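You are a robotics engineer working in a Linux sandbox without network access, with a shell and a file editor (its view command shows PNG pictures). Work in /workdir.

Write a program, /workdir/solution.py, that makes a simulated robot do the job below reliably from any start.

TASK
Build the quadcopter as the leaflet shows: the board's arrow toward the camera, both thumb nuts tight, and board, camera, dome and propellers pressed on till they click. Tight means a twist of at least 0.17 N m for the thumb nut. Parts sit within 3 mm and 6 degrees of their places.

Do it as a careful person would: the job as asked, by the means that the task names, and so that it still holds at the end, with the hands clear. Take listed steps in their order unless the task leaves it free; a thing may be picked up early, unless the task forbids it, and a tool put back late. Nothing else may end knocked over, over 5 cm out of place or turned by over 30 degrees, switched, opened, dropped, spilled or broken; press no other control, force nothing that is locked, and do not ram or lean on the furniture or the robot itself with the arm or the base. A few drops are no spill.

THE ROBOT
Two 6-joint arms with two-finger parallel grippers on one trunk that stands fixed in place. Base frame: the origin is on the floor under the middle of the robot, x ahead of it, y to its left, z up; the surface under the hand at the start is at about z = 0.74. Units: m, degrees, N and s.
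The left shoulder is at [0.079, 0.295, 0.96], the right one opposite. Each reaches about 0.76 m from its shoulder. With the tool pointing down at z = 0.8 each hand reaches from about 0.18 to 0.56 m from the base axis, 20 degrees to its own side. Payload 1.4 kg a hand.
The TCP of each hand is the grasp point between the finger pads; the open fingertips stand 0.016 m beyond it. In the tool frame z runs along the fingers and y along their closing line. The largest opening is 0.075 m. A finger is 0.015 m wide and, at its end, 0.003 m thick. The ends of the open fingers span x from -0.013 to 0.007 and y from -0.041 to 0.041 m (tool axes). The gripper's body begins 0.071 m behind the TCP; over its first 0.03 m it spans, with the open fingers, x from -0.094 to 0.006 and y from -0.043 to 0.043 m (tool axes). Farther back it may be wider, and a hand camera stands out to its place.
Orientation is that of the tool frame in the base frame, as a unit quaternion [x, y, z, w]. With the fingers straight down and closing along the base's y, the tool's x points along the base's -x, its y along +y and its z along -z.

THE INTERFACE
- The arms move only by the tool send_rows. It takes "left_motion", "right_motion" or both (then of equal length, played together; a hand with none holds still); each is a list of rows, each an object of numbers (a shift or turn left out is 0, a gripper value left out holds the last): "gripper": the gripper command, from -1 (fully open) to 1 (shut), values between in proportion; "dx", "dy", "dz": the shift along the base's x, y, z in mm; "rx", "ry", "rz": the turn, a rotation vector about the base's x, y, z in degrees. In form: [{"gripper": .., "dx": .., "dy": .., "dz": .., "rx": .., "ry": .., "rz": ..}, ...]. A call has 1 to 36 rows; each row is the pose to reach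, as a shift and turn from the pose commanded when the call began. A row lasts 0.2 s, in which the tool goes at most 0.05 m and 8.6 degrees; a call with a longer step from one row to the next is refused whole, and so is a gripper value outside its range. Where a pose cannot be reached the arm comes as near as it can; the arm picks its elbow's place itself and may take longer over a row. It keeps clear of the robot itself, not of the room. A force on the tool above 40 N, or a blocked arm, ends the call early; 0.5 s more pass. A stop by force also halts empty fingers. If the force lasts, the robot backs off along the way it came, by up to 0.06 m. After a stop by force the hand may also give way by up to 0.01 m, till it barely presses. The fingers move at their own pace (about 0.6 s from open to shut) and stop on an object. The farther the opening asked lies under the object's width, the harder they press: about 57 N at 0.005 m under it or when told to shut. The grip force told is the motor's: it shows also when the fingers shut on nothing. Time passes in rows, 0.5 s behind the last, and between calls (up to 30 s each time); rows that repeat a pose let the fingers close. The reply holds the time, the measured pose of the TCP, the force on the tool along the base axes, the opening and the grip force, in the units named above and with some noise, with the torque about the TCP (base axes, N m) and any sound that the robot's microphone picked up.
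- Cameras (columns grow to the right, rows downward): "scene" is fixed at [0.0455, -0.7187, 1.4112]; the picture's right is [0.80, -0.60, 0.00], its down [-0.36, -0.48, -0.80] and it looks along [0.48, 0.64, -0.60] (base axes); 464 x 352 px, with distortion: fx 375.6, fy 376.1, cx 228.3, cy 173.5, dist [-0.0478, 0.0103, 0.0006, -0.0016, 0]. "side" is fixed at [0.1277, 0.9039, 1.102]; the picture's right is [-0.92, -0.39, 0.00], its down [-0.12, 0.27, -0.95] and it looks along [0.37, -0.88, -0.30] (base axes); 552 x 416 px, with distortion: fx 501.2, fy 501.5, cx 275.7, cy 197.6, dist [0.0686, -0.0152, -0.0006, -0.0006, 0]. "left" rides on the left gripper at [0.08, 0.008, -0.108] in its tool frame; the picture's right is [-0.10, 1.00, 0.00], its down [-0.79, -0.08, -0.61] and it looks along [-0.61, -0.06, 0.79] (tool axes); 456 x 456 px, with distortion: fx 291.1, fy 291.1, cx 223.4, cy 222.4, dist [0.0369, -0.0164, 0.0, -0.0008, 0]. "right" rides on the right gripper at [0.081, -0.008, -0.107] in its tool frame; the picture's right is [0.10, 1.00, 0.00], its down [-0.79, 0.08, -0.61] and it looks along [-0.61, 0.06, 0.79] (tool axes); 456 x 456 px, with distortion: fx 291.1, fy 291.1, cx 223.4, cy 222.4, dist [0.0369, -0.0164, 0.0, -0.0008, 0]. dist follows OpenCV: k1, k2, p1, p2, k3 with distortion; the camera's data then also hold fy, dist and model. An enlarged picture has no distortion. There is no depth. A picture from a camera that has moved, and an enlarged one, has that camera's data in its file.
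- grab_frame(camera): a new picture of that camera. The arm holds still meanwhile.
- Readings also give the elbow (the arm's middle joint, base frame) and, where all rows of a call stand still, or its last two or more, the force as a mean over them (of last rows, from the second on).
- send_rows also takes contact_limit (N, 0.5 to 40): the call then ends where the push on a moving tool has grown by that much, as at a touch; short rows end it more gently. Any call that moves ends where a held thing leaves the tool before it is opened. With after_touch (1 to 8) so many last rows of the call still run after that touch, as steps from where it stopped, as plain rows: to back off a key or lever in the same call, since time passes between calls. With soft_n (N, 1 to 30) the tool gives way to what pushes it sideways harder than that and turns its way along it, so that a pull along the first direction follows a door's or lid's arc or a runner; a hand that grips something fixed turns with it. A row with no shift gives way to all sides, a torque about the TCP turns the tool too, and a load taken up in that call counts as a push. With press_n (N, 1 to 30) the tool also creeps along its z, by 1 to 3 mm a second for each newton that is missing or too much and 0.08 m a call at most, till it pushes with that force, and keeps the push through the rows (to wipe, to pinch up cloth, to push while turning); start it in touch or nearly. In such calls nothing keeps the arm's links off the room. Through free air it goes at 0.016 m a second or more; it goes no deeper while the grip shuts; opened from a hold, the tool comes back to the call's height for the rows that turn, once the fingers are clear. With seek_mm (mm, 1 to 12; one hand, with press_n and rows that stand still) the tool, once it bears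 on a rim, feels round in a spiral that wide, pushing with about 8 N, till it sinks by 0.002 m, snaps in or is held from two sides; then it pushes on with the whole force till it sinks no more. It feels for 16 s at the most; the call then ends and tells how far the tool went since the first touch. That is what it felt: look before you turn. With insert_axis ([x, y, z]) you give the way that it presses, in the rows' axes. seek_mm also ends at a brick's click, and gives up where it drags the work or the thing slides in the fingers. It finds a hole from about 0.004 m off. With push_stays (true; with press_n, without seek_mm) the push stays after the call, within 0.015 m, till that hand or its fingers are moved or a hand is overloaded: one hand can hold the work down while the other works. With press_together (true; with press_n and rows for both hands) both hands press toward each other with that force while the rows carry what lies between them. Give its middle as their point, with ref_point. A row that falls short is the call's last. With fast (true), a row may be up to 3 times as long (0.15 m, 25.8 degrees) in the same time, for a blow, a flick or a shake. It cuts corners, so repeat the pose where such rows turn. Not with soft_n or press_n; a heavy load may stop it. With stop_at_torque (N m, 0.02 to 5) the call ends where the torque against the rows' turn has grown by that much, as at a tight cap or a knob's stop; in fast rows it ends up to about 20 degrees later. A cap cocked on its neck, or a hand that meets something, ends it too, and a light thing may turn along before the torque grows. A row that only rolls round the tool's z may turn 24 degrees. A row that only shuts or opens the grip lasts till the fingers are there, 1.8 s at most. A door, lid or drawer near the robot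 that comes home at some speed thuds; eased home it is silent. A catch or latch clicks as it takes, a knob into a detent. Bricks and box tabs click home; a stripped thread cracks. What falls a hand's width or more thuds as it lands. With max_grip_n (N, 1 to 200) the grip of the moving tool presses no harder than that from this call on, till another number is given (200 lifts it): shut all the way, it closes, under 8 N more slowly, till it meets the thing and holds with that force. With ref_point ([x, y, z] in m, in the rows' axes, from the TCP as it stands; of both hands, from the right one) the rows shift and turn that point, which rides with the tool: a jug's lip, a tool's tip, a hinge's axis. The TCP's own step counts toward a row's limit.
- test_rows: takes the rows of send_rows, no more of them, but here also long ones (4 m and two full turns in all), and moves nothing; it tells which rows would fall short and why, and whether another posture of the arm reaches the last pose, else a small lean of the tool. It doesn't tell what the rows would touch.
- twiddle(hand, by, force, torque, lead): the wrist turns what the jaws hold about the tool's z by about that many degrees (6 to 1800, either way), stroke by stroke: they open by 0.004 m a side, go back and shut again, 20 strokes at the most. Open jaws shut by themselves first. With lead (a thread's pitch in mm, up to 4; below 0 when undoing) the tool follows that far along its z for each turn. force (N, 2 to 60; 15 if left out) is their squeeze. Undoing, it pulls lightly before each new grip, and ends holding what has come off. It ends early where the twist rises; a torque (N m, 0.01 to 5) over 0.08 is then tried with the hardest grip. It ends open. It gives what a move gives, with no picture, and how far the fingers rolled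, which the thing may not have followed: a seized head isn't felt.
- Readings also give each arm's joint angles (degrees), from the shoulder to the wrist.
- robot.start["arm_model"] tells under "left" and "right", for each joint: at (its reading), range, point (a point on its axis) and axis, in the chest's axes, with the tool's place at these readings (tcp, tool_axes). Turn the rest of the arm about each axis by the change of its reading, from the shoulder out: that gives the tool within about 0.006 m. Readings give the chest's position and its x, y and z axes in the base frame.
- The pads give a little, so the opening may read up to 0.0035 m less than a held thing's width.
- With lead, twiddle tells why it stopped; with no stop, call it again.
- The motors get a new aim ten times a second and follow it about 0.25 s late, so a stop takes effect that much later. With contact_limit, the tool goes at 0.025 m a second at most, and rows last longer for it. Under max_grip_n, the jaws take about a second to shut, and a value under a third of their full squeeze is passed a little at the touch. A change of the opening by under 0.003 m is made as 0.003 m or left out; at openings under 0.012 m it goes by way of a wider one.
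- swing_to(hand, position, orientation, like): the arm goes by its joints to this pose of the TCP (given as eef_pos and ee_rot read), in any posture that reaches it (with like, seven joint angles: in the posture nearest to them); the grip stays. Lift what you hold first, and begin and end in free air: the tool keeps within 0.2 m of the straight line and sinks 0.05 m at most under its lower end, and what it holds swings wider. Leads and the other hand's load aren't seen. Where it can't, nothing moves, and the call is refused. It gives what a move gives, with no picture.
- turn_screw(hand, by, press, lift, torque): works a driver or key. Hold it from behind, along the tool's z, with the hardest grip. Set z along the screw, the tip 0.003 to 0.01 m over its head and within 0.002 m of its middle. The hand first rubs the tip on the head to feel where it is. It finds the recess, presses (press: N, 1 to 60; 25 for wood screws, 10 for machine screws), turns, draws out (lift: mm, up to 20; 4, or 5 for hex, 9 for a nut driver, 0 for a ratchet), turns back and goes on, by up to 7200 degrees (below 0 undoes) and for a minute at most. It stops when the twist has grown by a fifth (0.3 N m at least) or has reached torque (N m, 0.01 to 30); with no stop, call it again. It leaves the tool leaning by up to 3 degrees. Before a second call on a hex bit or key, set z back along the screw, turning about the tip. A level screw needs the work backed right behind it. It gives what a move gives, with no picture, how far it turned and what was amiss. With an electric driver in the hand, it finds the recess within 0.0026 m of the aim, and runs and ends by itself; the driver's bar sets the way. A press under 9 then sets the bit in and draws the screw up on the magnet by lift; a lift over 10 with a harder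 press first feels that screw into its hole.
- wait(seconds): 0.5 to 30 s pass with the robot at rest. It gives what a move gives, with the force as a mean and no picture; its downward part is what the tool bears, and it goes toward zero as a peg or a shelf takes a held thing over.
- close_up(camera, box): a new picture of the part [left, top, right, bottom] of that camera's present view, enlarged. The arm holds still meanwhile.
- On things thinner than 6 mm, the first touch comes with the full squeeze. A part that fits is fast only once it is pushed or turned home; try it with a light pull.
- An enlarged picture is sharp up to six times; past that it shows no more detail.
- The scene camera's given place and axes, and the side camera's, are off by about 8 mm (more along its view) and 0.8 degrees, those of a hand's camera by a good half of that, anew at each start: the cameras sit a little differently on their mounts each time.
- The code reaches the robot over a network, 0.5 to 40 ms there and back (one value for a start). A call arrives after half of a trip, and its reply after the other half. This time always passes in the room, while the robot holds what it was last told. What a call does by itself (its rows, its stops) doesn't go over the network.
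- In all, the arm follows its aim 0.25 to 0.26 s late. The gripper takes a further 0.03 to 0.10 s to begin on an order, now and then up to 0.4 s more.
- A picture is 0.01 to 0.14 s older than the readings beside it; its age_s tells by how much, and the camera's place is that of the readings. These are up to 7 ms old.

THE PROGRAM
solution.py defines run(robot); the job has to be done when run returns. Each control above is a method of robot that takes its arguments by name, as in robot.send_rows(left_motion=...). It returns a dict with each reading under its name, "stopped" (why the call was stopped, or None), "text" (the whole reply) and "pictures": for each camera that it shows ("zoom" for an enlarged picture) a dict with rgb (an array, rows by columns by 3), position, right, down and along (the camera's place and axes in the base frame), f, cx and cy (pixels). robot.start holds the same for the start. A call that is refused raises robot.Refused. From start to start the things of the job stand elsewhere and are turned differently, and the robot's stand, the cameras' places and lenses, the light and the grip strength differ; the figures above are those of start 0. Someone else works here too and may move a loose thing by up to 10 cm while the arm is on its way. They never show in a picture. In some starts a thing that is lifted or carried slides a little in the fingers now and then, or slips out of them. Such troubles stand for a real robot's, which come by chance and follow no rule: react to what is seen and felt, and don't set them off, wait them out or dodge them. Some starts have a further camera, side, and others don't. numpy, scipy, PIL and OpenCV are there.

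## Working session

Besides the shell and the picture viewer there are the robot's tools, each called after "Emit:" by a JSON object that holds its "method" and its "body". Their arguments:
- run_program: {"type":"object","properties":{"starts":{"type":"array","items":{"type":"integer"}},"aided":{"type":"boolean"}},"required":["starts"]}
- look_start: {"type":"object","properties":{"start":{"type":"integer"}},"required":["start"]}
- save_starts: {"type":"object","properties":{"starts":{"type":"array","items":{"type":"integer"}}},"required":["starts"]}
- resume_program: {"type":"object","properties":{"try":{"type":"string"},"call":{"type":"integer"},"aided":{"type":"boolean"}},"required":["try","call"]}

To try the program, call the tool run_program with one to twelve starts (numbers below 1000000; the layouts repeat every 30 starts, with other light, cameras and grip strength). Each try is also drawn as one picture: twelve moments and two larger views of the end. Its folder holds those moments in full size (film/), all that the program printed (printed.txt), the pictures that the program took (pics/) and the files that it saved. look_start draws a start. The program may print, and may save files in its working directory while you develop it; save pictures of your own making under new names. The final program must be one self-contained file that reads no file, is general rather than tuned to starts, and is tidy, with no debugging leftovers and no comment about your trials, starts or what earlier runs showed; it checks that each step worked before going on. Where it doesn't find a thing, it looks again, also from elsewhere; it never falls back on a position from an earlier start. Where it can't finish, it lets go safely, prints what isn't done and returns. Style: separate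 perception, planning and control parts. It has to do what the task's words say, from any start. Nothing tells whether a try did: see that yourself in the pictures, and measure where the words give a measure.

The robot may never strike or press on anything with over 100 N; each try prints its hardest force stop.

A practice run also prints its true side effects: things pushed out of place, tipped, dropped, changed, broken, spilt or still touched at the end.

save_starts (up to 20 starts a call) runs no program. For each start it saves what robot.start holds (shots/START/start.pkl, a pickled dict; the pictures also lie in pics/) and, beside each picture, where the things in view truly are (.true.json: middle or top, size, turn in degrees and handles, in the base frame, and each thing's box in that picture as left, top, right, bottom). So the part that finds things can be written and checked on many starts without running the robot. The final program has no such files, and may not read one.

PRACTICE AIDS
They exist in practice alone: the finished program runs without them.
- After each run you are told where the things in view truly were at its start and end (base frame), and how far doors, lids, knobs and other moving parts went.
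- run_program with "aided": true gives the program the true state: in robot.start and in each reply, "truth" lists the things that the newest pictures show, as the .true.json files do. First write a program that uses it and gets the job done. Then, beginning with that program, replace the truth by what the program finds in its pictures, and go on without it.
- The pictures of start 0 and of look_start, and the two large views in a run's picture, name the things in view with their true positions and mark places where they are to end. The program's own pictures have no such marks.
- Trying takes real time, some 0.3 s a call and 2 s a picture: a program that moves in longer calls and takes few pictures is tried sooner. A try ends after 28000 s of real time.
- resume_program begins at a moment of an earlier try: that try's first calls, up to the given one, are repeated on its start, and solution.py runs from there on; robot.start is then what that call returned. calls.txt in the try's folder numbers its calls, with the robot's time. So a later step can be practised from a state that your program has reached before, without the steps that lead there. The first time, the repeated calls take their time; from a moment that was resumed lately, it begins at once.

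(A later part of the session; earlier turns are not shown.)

```bash
cd /workdir; cat src/h_plan.py
```

```text
# ======================================================================================
# Planning: grips, room for the gripper, and places on the table
# ======================================================================================

# How high over its seat a part first meets its fit, and how high it rests until it is fastened (mm).
FITS = {'camera': (4.5, 1.5), 'board': (4.5, 1.3), 'arm': (11, 0), 'plate': (18.3, 0.5), 'nut': (14.3, 6),
        'guard': (19.5, 0), 'prop': (8, 1.5), 'battery': (13, 0), 'dome': (7, 1.5)}
CLICKING = ('camera', 'board', 'prop', 'dome')


class Seat:
    """A place that the leaflet shows for a part: a pose on the hub, or on the part in another seat."""

    def __init__(self, base, kind, colour, x=0.0, y=0.0, z=0.0, yaw=0.0):
        self.base, self.kind, self.colour = base, kind, colour
        self.local = place(yaw=yaw) @ place(x * MM, y * MM, z * MM)
        self.entry, self.rest = np.array(FITS[kind]) * MM
        self.part, self.done = None, False

    def __str__(self):
        return f'{self.colour} {self.kind}'

    @property
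    def parent(self):
        return self.base.part if isinstance(self.base, Seat) else self.base

    @property
    def T(self):
        return self.parent.T @ self.local

    def poses(self):
        """All poses of a part that fill this seat."""
        return [self.T @ place(yaw=yaw) for yaw in range(0, 360, PERIODS.get(self.kind, 360) or 30)]

    def is_filled(self, off):
        """Whether a part that lies off this seat by a twist is in it, fastened or not."""
        turned = abs(off[5]) if PERIODS.get(self.kind, 360) and self.kind != 'prop' else 0
        return (length(off[:2]) < 2.5 * MM and off[2] < 2 * MM + (0 if self.done else self.rest)
                and max(length(off[3:5]), turned) < 5 * DEG)


def leaflet(hub):
    """The seats, step by step. The hub's camera is toward its -y, and the board's arrow toward the board's -y."""
    arms = {yaw: Seat(hub, 'arm', colour, REACH, yaw=yaw) for yaw, colour in ARM_COLOURS.items()}
    plate = Seat(hub, 'plate', 'black', 0, 0, BEAM)
    return [[Seat(hub, 'camera', 'red', 0, SOCKET_AT, DECK)], [Seat(hub, 'board', 'green', 0, 0, DECK)],
            list(arms.values()),
            [plate],
            [Seat(hub, 'nut', 'purple', side * STUD, 0, PLATE) for side in (-1, 1)],
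            [Seat(arm, 'guard', 'yellow', 0, 0, BEAM) for arm in arms.values()],
            [Seat(arm, 'prop', PROP_COLOURS[yaw], 0, 0, MOTOR) for yaw, arm in arms.items()],
            [Seat(plate, 'battery', 'teal', 0, 0, PLATE - BEAM)], [Seat(hub, 'dome', 'white', 0, MAST_AT, MAST)]]


ANY = tuple(range(0, 360, 15))
TILTS = (-10, 0, 8, 16, 24, 32, 40, 48)
# Where a part may be pinched: the middle and the fingertips' height (mm), the width (mm), the headings, and a cost.
HOLDS = {
    'hub': [((0, MAST_AT, 30), 11.8, ANY, 0)],
    'camera': [((0, 0, 8), 22, (90, 270), 0), ((0, -5.5, 6), 29, (0, 180), 3)],
    'board': [((0, 0, 6.2), 36, (0, 90, 180, 270), 0)],
    'arm': [((-52, 0, 13), 16, (0, 180), 0), ((0, 0, 26.5), 27.9, ANY, 0.5)],
    'plate': [((0, 0, 7), 44.2, (90, 270), 0)],
    'nut': [((0, 0, 9), 24.6, ANY, 0)],
    'guard': [((0, 0, 2.5), 39.2, ANY, 0), ((0, 0, 6.5), 39.2, ANY, 1.5)],
    'prop': [((0, 0, 3), 15, ANY, 0), ((0, 0, 9.8), 15, ANY, 3)],
    'battery': [((0, 0, 15), 36.7, (90, 270), 0)],
    'dome': [((0, 0, 2.5), 34.1, ANY, 0)],
}
PINCH = np.array([1, 0, 10]) * MM
FINGERTIP = np.array([(6.8, 0, 15), (5.1, 0, 16), (-3.3, 0, 16), (-5.4, 0, 15)]) * MM
WIDE = 0.075
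# The room left beside each finger when taking a part, and when letting it go.
TAKE_GAP, LEAVE_GAP = 6 * MM, 4 * MM
NUT_OPENING = 0.036


def gripper_points():
    """Points along the edges of the shut gripper and of its camera, and how each moves with the opening."""
    camera, rails = box(74, 103, -20, 20, -137, -105, 'black'), box(-94, 7, -62, 62, -71, -58, 'black')
    model = Model([Solid(solid.rings, solid.colour) for solid in gripper_solids(0) + [camera, rails]])
    points, slides = [], []
    for a, b in model.edges[:, :2]:
        solid = np.searchsorted(model.first_corner, a, side='right') - 1
        hull, ends = model.hulls(model.corners)[solid], model.corners[[a, b]]
        finger, count = abs(hull[:, 1].mean()) > 0.5 * MM and np.ptp(hull[:, 1]) < 30 * MM, length(ends[1] - ends[0])
        points.append(np.linspace(*ends, int(count / (4 * MM if ends[0, 2] > -30 * MM else 10 * MM)) + 2))
        slides.append(np.full(len(points[-1]), np.sign(hull[:, 1].mean()) / 2 if finger else 0.0))
    points, slides = np.vstack(points), np.concatenate(slides)
    keep = np.unique(np.c_[np.rint(points / (2 * MM)), slides], axis=0, return_index=True)[1]
    return points[keep], np.outer(slides[keep], (0, 1, 0))


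GRIPPER_POINTS, GRIPPER_SLIDES = gripper_points()


def gripper_cloud(tools, openings):
    """The gripper's points at each of many tool poses."""
    points = GRIPPER_POINTS + GRIPPER_SLIDES * np.reshape(openings, (-1, 1, 1))
    return points @ tools[:, :3, :3].transpose(0, 2, 1) + tools[:, None, :3, 3]


def holding_down(hand):
    """The pose on the hub at which a hand's shut fingertips hold it down, leaning out of the other hand's way."""
    spot = np.array([-22 * hand.side, MAST_AT, DECK]) * MM
    return pose(rz(90 - 25 * hand.side) @ rx(-42 * hand.side) @ DOWN, spot) @ place(z=-16 * MM)


class Relief:
    """The heights of some bodies on a grid: what is met by anything that comes straight down."""

    def __init__(self, bodies, corner, size, cell, floor):
        self.corner, self.cell = np.array(corner[:2]), cell
        self.heights = np.full([int(s / cell) for s in size], floor, np.float32)
        hulls = [hull for model, T in bodies for hull in model.hulls(apply(T, model.corners))]
        for hull in sorted(hulls, key=lambda h: h[:, 2].max()):
            cells = np.rint((hull[:, :2] - self.corner)[:, ::-1] / cell * 16).astype(np.int32)
            cv2.fillConvexPoly(self.heights, cv2.convexHull(cells), float(hull[:, 2].max()), shift=4)

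    @classmethod
    def of_table(cls, bodies):
        return cls(bodies, GRID[0, 0], np.array(GRID.shape[:2]) * CELL + 1e-6, CELL / 2, TABLE - 3 * MM)

    def grown(self, by):
        wider = copy.copy(self)
        wider.heights = cv2.dilate(self.heights, disc(round(by / self.cell)))
        return wider

    def under(self, points):
        cells = np.rint((points[..., :2] - self.corner) / self.cell).astype(int)
        return self.heights[tuple(np.clip(cells[..., k], 0, self.heights.shape[k] - 1) for k in (0, 1))]

    def clearance(self, clouds):
        return (clouds[..., 2] - self.under(clouds)).min(axis=-1)


class Grips:
    """All ways to hold one kind of part: tool poses in its frame, with their widths, tilts and costs."""

    def __init__(self, part):
        rows = []
        for (point, width, headings, cost), tilt in itertools.product(HOLDS[part.kind], TILTS):
            for heading in headings:
                R = aimed((0, 0, 0), heading, tilt)[:3, :3]
                offset = np.r_[(R @ PINCH)[:2], (FINGERTIP @ R[2]).min()]
                rows.append((pose(R, np.array(point) * MM - offset), width * MM, tilt, cost + abs(tilt) / 12 + (tilt < 0)))
        tools, widths, tilts, costs = (np.array(column) for column in zip(*rows))
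        own = Relief([(part.model, np.eye(4))], (-0.12, -0.12), (0.24, 0.24), 0.5 * MM, -1.0).grown(1.5 * MM)
        fits = np.all([own.clearance(gripper_cloud(tools, widths + 2 * gap)) > 1 * MM for gap in (3 * MM, TAKE_GAP)], axis=0)
        self.tools, self.widths, self.tilts, self.costs = tools[fits], widths[fits], tilts[fits], costs[fits]

    def only(self, tool, width):
        """The one grip with which a part is held."""
        single = copy.copy(self)
        single.tools, single.widths, single.costs = tool[None], np.array([width]), np.zeros(1)
        single.tilts = np.array([180 - tilt_of(tool)])
        return single


class Room:
    """Rates tool poses by the arm's reach and by how near the gripper comes to things."""

    def __init__(self, bodies, unknown, least):
        self.relief, self.least = Relief.of_table(bodies), least
        self.margins = [self.relief.grown(by * MM) for by in (2, 6, 10)]
        self.unknown = unknown

    def costs(self, hand, tools, openings):
        """The cost of coming straight down to each pose; infinite where that can't be done."""
        tools, openings = tools.reshape(-1, 4, 4), np.broadcast_to(openings, tools.shape[:-2]).ravel()
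        margin = np.minimum(hand.gauge.margin(tools), hand.gauge.margin(raised(tools, 0.07)))
        costs, within = np.full(len(tools), np.inf), np.nonzero(margin > 0)[0]
        clouds = gripper_cloud(tools[within], openings[within])
        tight = [relief.clearance(clouds) < self.least for relief in self.margins]
        trunk = np.any((clouds[..., 0] < 0.15) & (np.abs(clouds[..., 1]) < 0.2), axis=1)
        unknown = np.mean(clouds[..., 2] < self.unknown.under(clouds), axis=1)
        roll = np.abs(hand.linkage.solve(tools[within])[:, 5])
        costs[within] = np.where(tight[0] | trunk, np.inf, 2.5 * tight[1] + tight[2] + 8 * np.sqrt(unknown)
                                 + 0.15 * np.maximum(12 - margin[within], 0) + (roll / 110) ** 2)
        return costs


class Move:
    """Which hand takes which part with which grip, and the pose that it brings it to."""

    def __init__(self, cost, hand, part, tool, width, goal):
        self.cost, self.hand, self.part, self.tool, self.width, self.goal = cost, hand, part, tool, width, goal
        self.seat = None


class Planner:
    def __init__(self, scene):
        self.scene, self.site = scene, None
        self.grips = {part.kind: Grips(part) for part in {p.kind: p for p in scene.parts}.values()}
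        self.survey()

    def survey(self):
        """Notes where the table is known to be bare; anything else may be a thing that stands on it."""
        self.unknown = Relief([], GRID[0, 0], np.array(GRID.shape[:2]) * CELL + 1e-6, CELL, 0)
        self.unknown.heights[~self.scene.bare_table()] = TABLE + 0.13

    def room(self, without, least=2 * MM):
        """The room among all parts but one. A grip that is already taken gets by with less clearance."""
        parts = [p for p in self.scene.parts if p.root.state == 'loose' and not (p is without or p.rides_on(without))]
        return Room([(p.model, p.T) for p in parts], self.unknown, -0.5 * MM if without.state == 'held' else least)

    def _takes(self, room, part):
        """The grips that a part may be held with, and what each costs with each hand."""
        grips = self.grips[part.kind]
        if part.state == 'held':
            return grips.only(inv(part.local), part.parent.opening), {part.parent: np.zeros(1)}
        return grips, {hand: grips.costs + room.costs(hand, part.T @ grips.tools, grips.widths + 2 * TAKE_GAP)
                       for hand in self.scene.hands}

    def direct(self, part, goals, steepest):
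        """The best move of a part to any of some poses, with the tool tilted by no more than steepest; or None."""
        room, best = self.room(part), None
        grips, hands = self._takes(room, part)
        for hand, takes in hands.items():
            usable = np.nonzero(np.isfinite(takes) & (np.abs(grips.tilts) <= steepest))[0]
            usable = usable[np.argsort(takes[usable])[:60]]
            for goal in goals if len(usable) else ():
                costs = takes[usable] + room.costs(hand, goal @ grips.tools[usable], grips.widths[usable] + 2 * LEAVE_GAP)
                k = usable[np.argmin(costs)]
                if costs.min() < (best.cost if best else np.inf):
                    best = Move(costs.min(), hand, part, grips.tools[k], grips.widths[k], goal)
        return best

    def has_room(self, move, T):
        """Whether the hand of a move can still come down on its part when that is at T."""
        gap = LEAVE_GAP if move.part.state == 'held' else TAKE_GAP
        cost = self.room(move.part, 0).costs(move.hand, (T @ move.tool)[None], move.width + 2 * gap - 2 * MM)
        return np.isfinite(cost[0]) and not (move.part.state == 'held' and self.blockers(move.part, T))

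    def blockers(self, part, goal):
        """The loose parts that lie where a part is to go."""
        needed = Relief.of_table([(part.model, goal)]).grown(4 * MM)
        return [other for other in self.in_zone(needed) if other is not part]

    def under_holder(self, move):
        """The loose parts that are in the way of the other hand when it holds the hub down for a move."""
        holder = next(hand for hand in self.scene.hands if hand is not move.hand)
        cloud = gripper_cloud((self.scene.hub.T @ holding_down(holder))[None], 0)
        return [part for part in self.scene.those('loose') if part.kind not in ('hub', 'camera')
                and Relief.of_table([(part.model, part.T)]).grown(10 * MM).clearance(cloud)[0] < 6 * MM]

    def steadying(self, hand, spot):
        """The best grip of a mounted motor that leaves room for the other hand to turn above a spot; or None."""
        grips, moves = self.grips['arm'], []
        openings = grips.widths + 2 * TAKE_GAP
        for arm in self.scene.those('mounted', 'arm'):
            clouds = gripper_cloud(arm.T @ grips.tools, openings)
            apart = np.linalg.norm(clouds[..., :2] - spot[:2], axis=2) + np.maximum(TABLE + 0.1 - clouds[..., 2], 0)
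            costs = grips.costs / 2 + self.room(arm).costs(hand, arm.T @ grips.tools, openings)
            costs += np.where(apart.min(axis=1) > 0.115, 150 * np.maximum(0.14 - apart.min(axis=1), 0), np.inf)
            k = np.argmin(costs)
            moves.append(Move(costs[k], hand, arm, grips.tools[k], grips.widths[k], arm.T))
        return min((move for move in moves if np.isfinite(move.cost)), key=lambda move: move.cost, default=None)

    def pushing(self, part):
        """The best way to set the shut fingertips on top of a part; or None."""
        top = (0, 0, part.model.corners[:, 2].max())
        tools = np.array([aimed(top, heading) @ place(-PINCH[0], 0, -16 * MM) for heading in ANY])
        room = self.room(part)
        moves = [Move(cost, hand, part, tool, 0, part.T) for hand in self.scene.hands
                 for cost, tool in zip(room.costs(hand, part.T @ tools, 0), tools) if np.isfinite(cost)]
        return min(moves, key=lambda move: move.cost, default=None)

    def onward(self, hand, seats):
        """Where to go with a part that is still held after a setback: on to its place if it can, else aside."""
        part, hub, move = hand.held, self.scene.hub, None
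        if hub.state != 'unseen' and not hand.refused:
            move = (self.direct(hub, [self.site], 26) if part is hub else
                    self._seating([(seat, part) for seat in seats if str(seat) == str(part) and not seat.part], 26))
        hand.refused = False
        return move or self.aside(part)

    def clear(self, parts):
        """A move that sets one of some parts aside, or None."""
        return next(filter(None, (self.aside(part) for part in parts)), None)

    def site_move(self):
        """The next move toward having the hub on its site."""
        hub = self.scene.hub
        return (self.clear(self.in_zone(self.zone(self.site, 95))) or self.direct(hub, [self.site], 24)
                or self.clear(self.in_zone(self.zone(self.site))) or self.aside(hub, [self.site], 24))

    def next_move(self, seats):
        """The best move that fills one of the seats, or else one that prepares for it; None if there is neither."""
        hub, site = self.scene.hub, self.site if self.site is not None else self.choose_site()
        if not self.scene.those('mounted') and (length(hub.T[:2, 3] - site[:2, 3]) > 0.015
                                                or abs(wrap(yaw_of(inv(site) @ hub.T))) > 8):
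            return self.site_move()
        self.site = hub.T
        pairs = [(seat, part) for seat in seats for part in self.scene.those('loose', seat.kind, seat.colour)]
        in_the_way = self.in_zone(self.zone(self.scene.hub.T))
        if seats[0].kind not in ('camera', 'board'):
            move = self.clear([part for part in in_the_way if part.kind != seats[0].kind])
            if move:
                return move
        for steepest in (16, 24):
            move = self._seating(pairs, steepest)
            if move:
                return move.part.kind == 'camera' and self.clear(self.under_holder(move)) or move
            for part in in_the_way + [part for _, part in pairs]:
                goals = [T for seat, same in pairs if same is part for T in seat.poses()[:4]]
                move = self.aside(part, goals, steepest)
                if move:
                    return move
        return None

    def _seating(self, pairs, steepest):
        """The best move of a part straight into a seat, among some pairs of a seat and a part; or None."""
        moves = []
        for seat, part in pairs:
            move = None if self.blockers(part, seat.T) else self.direct(part, seat.poses(), steepest)
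            if move:
                move.seat = seat
                moves.append(move)
        return min(moves, key=lambda move: move.cost, default=None)

    def _footprint(self, part):
        return np.unique(np.rint(part.model.corners[:, :2] / (6 * MM)), axis=0) * 6 * MM

    def zone(self, site, radius=None):
        """A relief of the room that the quadcopter needs at a site; with a radius, of that for the hub alone."""
        solids = [prism(circle(0, 0, radius or 105), 0, 90, 'grey')]
        if radius is None:
            solids += [prism(circle(REACH, 0, 72), 0, 90, 'grey').turned(yaw) for yaw in ARM_COLOURS]
        return Relief.of_table([(Model(solids), site)])

    def in_zone(self, zone):
        return [part for part in self.scene.those('loose') if part.kind != 'hub'
                and zone.under(apply(part.T, part.model.corners)).max() > TABLE]

    def choose_site(self):
        """A place for the hub, near the robot with its mast away from it, for which little must be cleared."""
        def cost(site):
            pods = apply(site, [(x * MM, y * MM, 0) for x, y in circle(0, 0, REACH + 30, 4, 45)])
            return (len(self.in_zone(self.zone(site))) + len(self.in_zone(self.zone(site, 95))) + 20 * abs(site[1, 3])
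                    + 20 * site[0, 3] + 5 * np.sum(self.unknown.under(pods) > TABLE))

        self.site = min((place(x, y, TABLE, -90) for x in (0.355, 0.365, 0.375, 0.385, 0.4)
                         for y in (-0.04, -0.02, 0, 0.02, 0.04)), key=cost)
        return self.site

    def aside(self, part, goals=(), steepest=0):
        """The best move of a part to a free place off the site, from which it can then go on to one of the goals."""
        room, grips = self.room(part), self.grips[part.kind]
        taken = (room.relief.heights > TABLE) | (self.zone(self.site).heights > TABLE)
        taken |= cv2.resize(self.unknown.heights, taken.shape[::-1], interpolation=cv2.INTER_NEAREST) > TABLE
        space = copy.copy(room.relief)
        space.heights = cv2.distanceTransform((~taken).astype(np.uint8), cv2.DIST_L2, 3) * space.cell
        spots = np.array([place(x, y, TABLE, yaw) for x in np.arange(0.23, 0.57, 0.02) for y in np.arange(-0.5, 0.5, 0.02)
                          if space.under(np.array([x, y])) > 0.02 for yaw in range(0, 360, 30 if part.period else 360)])
        if not len(spots):
            return None
        outline = np.vstack([self._footprint(part) * share for share in (0.5, 1)])
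        gaps = space.under(outline @ spots[:, :2, :2].transpose(0, 2, 1) + spots[:, None, :2, 3]).min(axis=1)
        crowding = 60 * np.maximum(0.035 - gaps, 0) + 2 * np.linalg.norm(spots[:, :2, 3] - part.T[:2, 3], axis=1)
        onward = {hand: np.min([np.where(np.abs(grips.tilts) <= steepest, grips.costs, np.inf) + room.costs(
            hand, goal @ grips.tools, grips.widths + 2 * LEAVE_GAP) for goal in goals], axis=0) if len(goals)
            else grips.costs for hand in self.scene.hands}
        (held, takes), reached, best = self._takes(room, part), np.zeros(len(spots), bool), None
        for hand, costs in takes.items():
            for k in [k for k in np.argsort(costs)[:24] if np.isfinite(costs[k])]:
                reached |= hand.gauge.margin(spots @ held.tools[k]) > 5
        for index in [i for i in np.argsort(crowding) if gaps[i] > 0.008 and reached[i]][:400]:
            cost, hand, k = self._cheapest(room, held, spots[index], takes, LEAVE_GAP)
            cost += crowding[index]
            if cost < (best.cost if best else np.inf):
                cost += self._cheapest(room, grips, spots[index], onward, TAKE_GAP)[0]
                if cost < (best.cost if best else np.inf):
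                    best = Move(cost, hand, part, held.tools[k], held.widths[k], spots[index])
        return best

    @staticmethod
    def _cheapest(room, grips, T, other_costs, gap):
        """The cost, hand and grip that suit a part at T best, given what each costs elsewhere."""
        options = []
        for hand, before in other_costs.items():
            ks = np.argsort(np.where(hand.gauge.margin(T @ grips.tools) > 0, before, np.inf))[:8]
            total = before[ks] + room.costs(hand, T @ grips.tools[ks], grips.widths[ks] + 2 * gap)
            options.append((total.min(), hand, ks[np.argmin(total)]))
        return min(options, key=lambda option: option[0])
```

```bash
cd /workdir; cat src/i_hand.py; cat src/k_run.py; cat dev/hooks.py dev/xl.py dev/full.sh dev/res.sh dev/mk.sh dev/lib.py
```

```text
# ======================================================================================
# Control: moving one hand
# ======================================================================================

def camera_pose(picture):
    u, _, vt = np.linalg.svd(np.array([picture['right'], picture['down'], picture['along']], float).T)
    return pose(u @ vt, picture['position'])


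class Hand:
    """Moves one tool through true poses, allowing for the arm's errors and for its joints' friction."""

    def __init__(self, robot, name):
        self.robot, self.name, self.side = robot, name, 1 if name == 'left' else -1
        self.linkage = Linkage(robot.start['arm_model'][name], np.array(robot.start['chest position']))
        self.gauge = Gauge(self.linkage)
        self.friction, self.bias = np.array([0.15, 0.34, 0.15, 0.15, 0.2, 0.22]), np.zeros(6)
        self.held, self.taken, self.width = None, None, None
        self.clicked = self.pressing = self.refused = self.settling = False
        self._note(robot.start)
        self.command, self.in_step = self.read, False
        self.told_mount = inv(self.read) @ camera_pose(robot.start['pictures'][name])
        self.mount, self.white, self.view, self.zoom = self.told_mount, None, None, None

    def _note(self, reply):
        self.reply, self.opening = reply, reply[self.name + '_width']
        self.clicked |= any(sound in str(reply.get('heard')) for sound in ('snap', 'click'))
        self.read = pose(Rotation.from_quat(reply[self.name + '_ee_rot']).as_matrix(), reply[self.name + '_eef_pos'])
        return reply

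    @property
    def angles(self):
        return self.linkage.solve(self.read)

    @property
    def T(self):
        return self.gauge.truly(self.angles)[0]

    @property
    def gripping(self):
        return self.reply[self.name + '_grasp_force'] > 5

    @property
    def holding(self):
        """Whether the fingers still stand as they did on the part that they took."""
        return self.gripping and self.opening > max(self.width - 0.007, 0.004)

    def picture(self, box=None):
        """A picture of this hand's camera, enlarged if a box is given; it also tells the pose as read."""
        if self.settling:
            time.sleep(0.25)
            self.settling = False
        if box is None:
            picture = self.robot.grab_frame(camera=self.name)['pictures'][self.name]
        else:
            picture = self.robot.close_up(camera=self.name, box=box)['pictures']['zoom']
        self.read = camera_pose(picture) @ inv(self.told_mount)
        return picture

    def _rows(self, commands, step):
        """Splits a path of commanded poses into steps that are short enough."""
        before = self.command
        for T in commands:
            shift, swing = T[:3, 3] - before[:3, 3], turn_of(T[:3, :3] @ before[:3, :3].T)
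            n = max(1, math.ceil(length(shift) / step), math.ceil(length(swing) / (8.3 * DEG)))
            yield from (pose(turn(swing * k / n) @ before[:3, :3], before[:3, 3] + shift * k / n)
                        for k in range(1, n + 1))
            before = T

    def _send(self, commands, opening=None, **options):
        rows = []
        for T in commands:
            values = np.r_[(T[:3, 3] - self.command[:3, 3]) / MM, turn_of(T[:3, :3] @ self.command[:3, :3].T) / DEG]
            rows.append(dict(zip(('dx', 'dy', 'dz', 'rx', 'ry', 'rz'), values.round(3).tolist())))
            if opening is not None:
                rows[-1]['gripper'] = float(np.clip(1 - 2 * opening / WIDE, -1, 1))
        reply = self._note(self.robot.send_rows(**{self.name + '_motion': rows}, **options))
        self.command, self.settling = commands[-1], True
        log('rows', self.name, len(rows), options, reply)
        if reply['stopped'] or 'press_n' in options:
            self.command, self.in_step = self.read, False
        elif 'out of reach' in reply['text']:
            self.command, self.in_step = self.linkage.frames(self.angles + self.bias)[0], False
        return reply

    def get_in_step(self):
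        """Makes the commanded pose a known one again, if the arm can take it; for free air only."""
        if not self.in_step:
            T = self.read
            with contextlib.suppress(self.robot.Refused):
                self._note(self.robot.swing_to(hand=self.name, position=T[:3, 3].tolist(),
                                               orientation=Rotation.from_matrix(T[:3, :3]).as_quat().tolist(),
                                               like=self.reply[self.name + '_joint angles']))
                self.command, self.in_step = T, True

    def follow(self, poses, step=0.045, opening=None, free=True, **options):
        """Goes through true poses, by at most step a row; false if the move was stopped."""
        before, lead, commands = self.angles, np.zeros(6), []
        for T in poses:
            q = self.gauge.joints(T)
            lead = np.clip(lead + (q - before) / 0.15, -1, 1)
            commands.append(self.linkage.frames(q + self.bias + lead * self.friction)[0])
            before = q
        rows = list(self._rows(commands, step))
        while rows:
            turned = [length(turn_of(T[:3, :3] @ self.command[:3, :3].T)) > 160 * DEG for T in rows[:36]]
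            n = turned.index(True) if any(turned) else len(turned)
            stopped = self._send(rows[:n], opening, **options)['stopped']
            if stopped:
                # A finger that still touched a part which was let go stops the call as it comes clear.
                return self.held is None and 'left the tool' in stopped and self.line(poses[-1], free=False)
            rows = rows[n:]
        log('Q', self.name, free, self.in_step, self.held is not None, before, self.angles, lead, self.bias, self.friction)
        if free and self.in_step:
            miss = np.clip(before - self.angles, -0.4, 0.4)
            self.bias = np.clip(self.bias + 0.15 * miss, -1.5, 1.5)
            self.friction = np.clip(self.friction + 0.1 * miss * lead, 0.03, 1.0)
        return True

    def line(self, goal, step=0.03, **options):
        """Goes to a pose along a straight line."""
        start = self.T
        shift, swing = goal[:3, 3] - start[:3, 3], turn_of(goal[:3, :3] @ start[:3, :3].T)
        n = max(1, math.ceil(length(shift) / step))
        return self.follow([pose(turn(swing * k / n) @ start[:3, :3], start[:3, 3] + shift * k / n)
                            for k in range(1, n + 1)], **options)

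    def sweep(self, goal):
        """Poses on the way to a goal, as the joints would go there."""
        start, end = self.angles, self.gauge.joints(goal)
        poses = [self.gauge.truly(start + (end - start) * s)[0] for s in np.linspace(0, 1, 5)]
        n = 4 * max(max(length(b[:3, 3] - a[:3, 3]) / 0.043, length(turn_of(b[:3, :3] @ a[:3, :3].T)) / (7.6 * DEG))
                    for a, b in zip(poses, poses[1:]))
        return [self.gauge.truly(start + (end - start) * s)[0] for s in np.linspace(0, 1, math.ceil(n) + 2)[1:]]

    def set_opening(self, opening):
        return self._send([self.command], opening)

    def press(self, force):
        """Pushes straight down with a force, which stays until the hand is moved."""
        self._send([self.command] * 12, press_n=force, insert_axis=[0, 0, -1], push_stays=True)
        self.pressing = force > 1

    def ease(self):
        if self.pressing:
            self.press(1)

    @property
    def torque(self):
        """The torque that resists a clockwise turn about the vertical."""
        return self.reply[self.name + '_torque'][2]


def run(robot):
    builder = Builder(robot)
    try:
        builder.build()
    finally:
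        builder.finish()
import pickle, os, sys, time, traceback
U=np.array([MM]*3+[DEG]*3)
np.set_printoptions(linewidth=250,suppress=True,precision=2)
class DEV: calls=0; t=0.0; f=None; n=0; show=True
def fmt(x):
    if isinstance(x,(float,np.floating)): return f'{x:.2f}'
    if isinstance(x,tuple): return '('+' '.join(fmt(y) for y in x)+')'
    if isinstance(x,dict) and 'text' in x:
        extra=[l for l in x['text'].split('\n') if not any(l.startswith(k+':') for k in x if k not in('stopped',))]
        return f"stopped={x.get('stopped')} "+' | '.join(extra)[:700]+' '+' '.join(f"{k}={v}" for k,v in x.items() if k not in('text','pictures','stopped','t') and not k.startswith(('left_','right_','chest')))
    return str(x)
def log(*a):
    if DEV.f is None: DEV.f=open('log.txt','a',buffering=1)
    if a[0]=='Q': a=a[:5]+tuple(' '.join(f'{v:.3f}' for v in x) for x in a[5:])
    if a[0]=='rows': r=a[4]; h=a[1]; a=a+('F',r[h+'_force'],'M',r[h+'_torque'],'w',r[h+'_width'])
    DEV.f.write(f'{DEV.calls} {DEV.t:.0f}s '+' '.join(fmt(x) for x in a)+'\n')
def show(scene,hand,view,tag,extra=()):
    if not DEV.show: return
    im=np.clip(view.rgb*np.array([190,185,170]),0,255).astype(np.uint8)[:,:,::-1].copy()
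    items=scene._around(hand,view)+list(extra)
    for k,(m,T) in enumerate(items):
        o=Outline(view,m,T,[x for j,x in enumerate(items) if j!=k],spacing=4)
        for q,s in zip(view.pixels(apply(T,o.points)).round().astype(int),o.signed): im[q[1],q[0]]=(0,255,0) if s else (255,0,255)
    cv2.putText(im,f'{DEV.calls} {tag}',(4,448),0,.5,(0,255,255))
    cv2.imwrite(f'o{DEV.calls:04d}_{tag}.jpg',im,[1,92,cv2.IMWRITE_JPEG_SAMPLING_FACTOR,cv2.IMWRITE_JPEG_SAMPLING_FACTOR_444])
class Spy:
    def __init__(s,r): s._r=r; s.start=r.start; s.Refused=r.Refused
    def __getattr__(s,k):
        f=getattr(s._r,k)
        def g(**kw):
            DEV.calls+=1; r=f(**kw); DEV.t=r.get('t',DEV.t); return r
        return g
class Pk(pickle.Pickler):
    def persistent_id(s,o):
        if isinstance(o,Spy): return 'robot'
        if isinstance(o,type) and globals().get(o.__name__) is o and o.__module__==Spy.__module__: return 'C'+o.__name__
def snap(b,name):
    for h in b.hands:
        h.zoom=None
        if h.view is not None: h.view._smooth,h.view._fields={},{}
    with open(f'snap_{name}.pkl','wb') as f: Pk(f,2).dump((b,DEV.calls))
    log('SNAP',name)
def unsnap(path,robot):
    class Up(pickle.Unpickler):
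        def persistent_load(s,p): return robot if p=='robot' else globals()[p[1:]]
    b,DEV.calls=Up(open(path,'rb')).load(); b.troubles=(Setback,robot.Refused if robot else Setback); return b
def checkpoint(b,shaken=False):
    if b.planner and not shaken:
        t=b.troubles; b.troubles=None; snap(b,str(DEV.calls)); b.troubles=t
def fresh(b):
    b.planner.grips={p.kind:Grips(p) for p in {p.kind:p for p in b.scene.parts}.values()}
    for p in b.scene.parts: p.model=Model(SOLIDS[p.kind](p.colour))
    if not hasattr(b,'steps'): b.steps=leaflet(b.scene.hub)
    for st in b.steps:
        for s in st: s.entry,s.rest=np.array(FITS[s.kind])*MM
    for h in b.hands:
        for k,v in dict(clicked=False,pressing=False,refused=False,width=None,zoom=None,settling=False).items():
            if not hasattr(h,k): setattr(h,k,v)
    for p in b.scene.parts:
        if not hasattr(p,'sought'): p.sought=False
    if not hasattr(b.scene,'hints'): b.scene.hints=[]
    if not hasattr(b,'running'): b.running={h:[0.08] for h in b.hands}
    return b
def side(robot,p,w=.16,cam='side'):
    pic=robot.start['pictures'].get(cam) or robot.grab_frame(camera=cam)['pictures'][cam]
    robot.start['pictures'][cam]=pic
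    q=apply(inv(camera_pose(pic)),p); u=q[:2]/q[2]*pic['f']+(pic['cx'],pic['cy']); r=w/2*pic['f']/q[2]
    z=robot.close_up(camera=cam,box=[int(u[0]-r),int(u[1]-r*.7),int(u[0]+r),int(u[1]+r*.7)])['pictures']['zoom']
    cv2.imwrite(f's{DEV.calls:04d}.jpg',z['rgb'][:,:,::-1])
#!/bin/bash
cat > /tmp/xf.py <<PY
def run(robot):
    global MOST_SETBACKS
    MOST_SETBACKS=${1:-8}
    b=Builder(Spy(robot))
    try: b.build()
    finally: b.finish()
PY
/workdir/dev/mk.sh dev/hooks.py dev/xl.py /tmp/xf.py
#!/bin/bash
# res.sh TRY CALL [max setbacks] -> solution.py that resumes from a snapshot
cat > /tmp/xr.py <<PY
def run(robot):
    global MOST_SETBACKS
    MOST_SETBACKS=${3:-3}
    b=fresh(unsnap('/workdir/runs/$1/snap_$2.pkl',Spy(robot)))
    b.build(); b.finish()
PY
/workdir/dev/mk.sh dev/hooks.py dev/xl.py /tmp/xr.py
#!/bin/bash
# usage: mk.sh tail.py ...  -> solution.py
cd /workdir; python3 - "$@" <<'PY'
import sys,glob
parts=[open(f).read().strip('\n') for f in sorted(glob.glob('src/*.py'))+sys.argv[1:]]
open('solution.py','w').write('\n\n\n'.join(parts)+'\n')
compile(open('solution.py').read(),'s','exec')
PY
import sys,os,json,pickle,time,glob
sys.path.insert(0,'/workdir/dev')
for f in sorted(glob.glob('/workdir/src/*.py')): exec(compile(open(f).read(),f,'exec'))
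from tile import tile
np.set_printoptions(linewidth=220,suppress=True,precision=2)
U=np.array([MM]*3+[DEG]*3)
def overlay(view,items,scale=2,flip=True):
    im=np.clip(view.rgb*np.array([190,185,170]),0,255).astype(np.uint8)[:,:,::-1]
    im=cv2.resize(im,None,fx=scale,fy=scale,interpolation=cv2.INTER_CUBIC)
    for k,(m,T) in enumerate(items):
        o=Outline(view,m,T,[x for j,x in enumerate(items) if j!=k],spacing=5/scale)
        for q,s in zip(view.pixels(apply(T,o.points)),o.signed):
            x,y=((q+.5)*scale-.5).round().astype(int); im[y:y+1+(scale>1.4),x:x+1+(scale>1.4)]=(0,255,0) if s else (255,0,255)
    return im[::-1,::-1].copy() if flip else im
exec(open('/workdir/dev/hooks.py').read())
DEV.f=sys.stdout; DEV.show=False
def topview(b,extra=()):
    sc=b.scene; s=900; im=np.full((int(.76*s),int(1.4*s),3),60,np.uint8)
    px=lambda p:np.c_[(.7-p[...,1])*s,(.86-p[...,0])*s].round().astype(np.int32)
    if b.planner is not None:
        for q in px(GRID[b.planner.unknown.heights<TABLE]): cv2.rectangle(im,tuple(q-2),tuple(q+2),(170,170,170),-1)
    items=[(p.model,p.T) for p in sc.parts if p.state!='unseen']+list(extra); hs=[]
    for m,T in items:
        for h,f in zip(m.hulls(apply(T,m.corners)),m.features): hs.append((h[:,2].max(),px(h),np.clip(np.linalg.solve(TO_FEATURE,f)[::-1]*235,0,255)))
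    for z,q,c in sorted(hs,key=lambda x:x[0]): cv2.fillConvexPoly(im,cv2.convexHull(q),tuple(map(float,c)))
    return im
exec(open('/workdir/dev/xl.py').read())
def load(run,call=None):
    d=glob.glob(f'/workdir/runs/{run}')[0]
    cs=sorted(int(f.split('_')[-1][:-4]) for f in glob.glob(d+'/snap_*.pkl'))
    c=cs[0] if call is None else max(x for x in cs if x<=call)
    return fresh(unsnap(f'{d}/snap_{c}.pkl',None))
```

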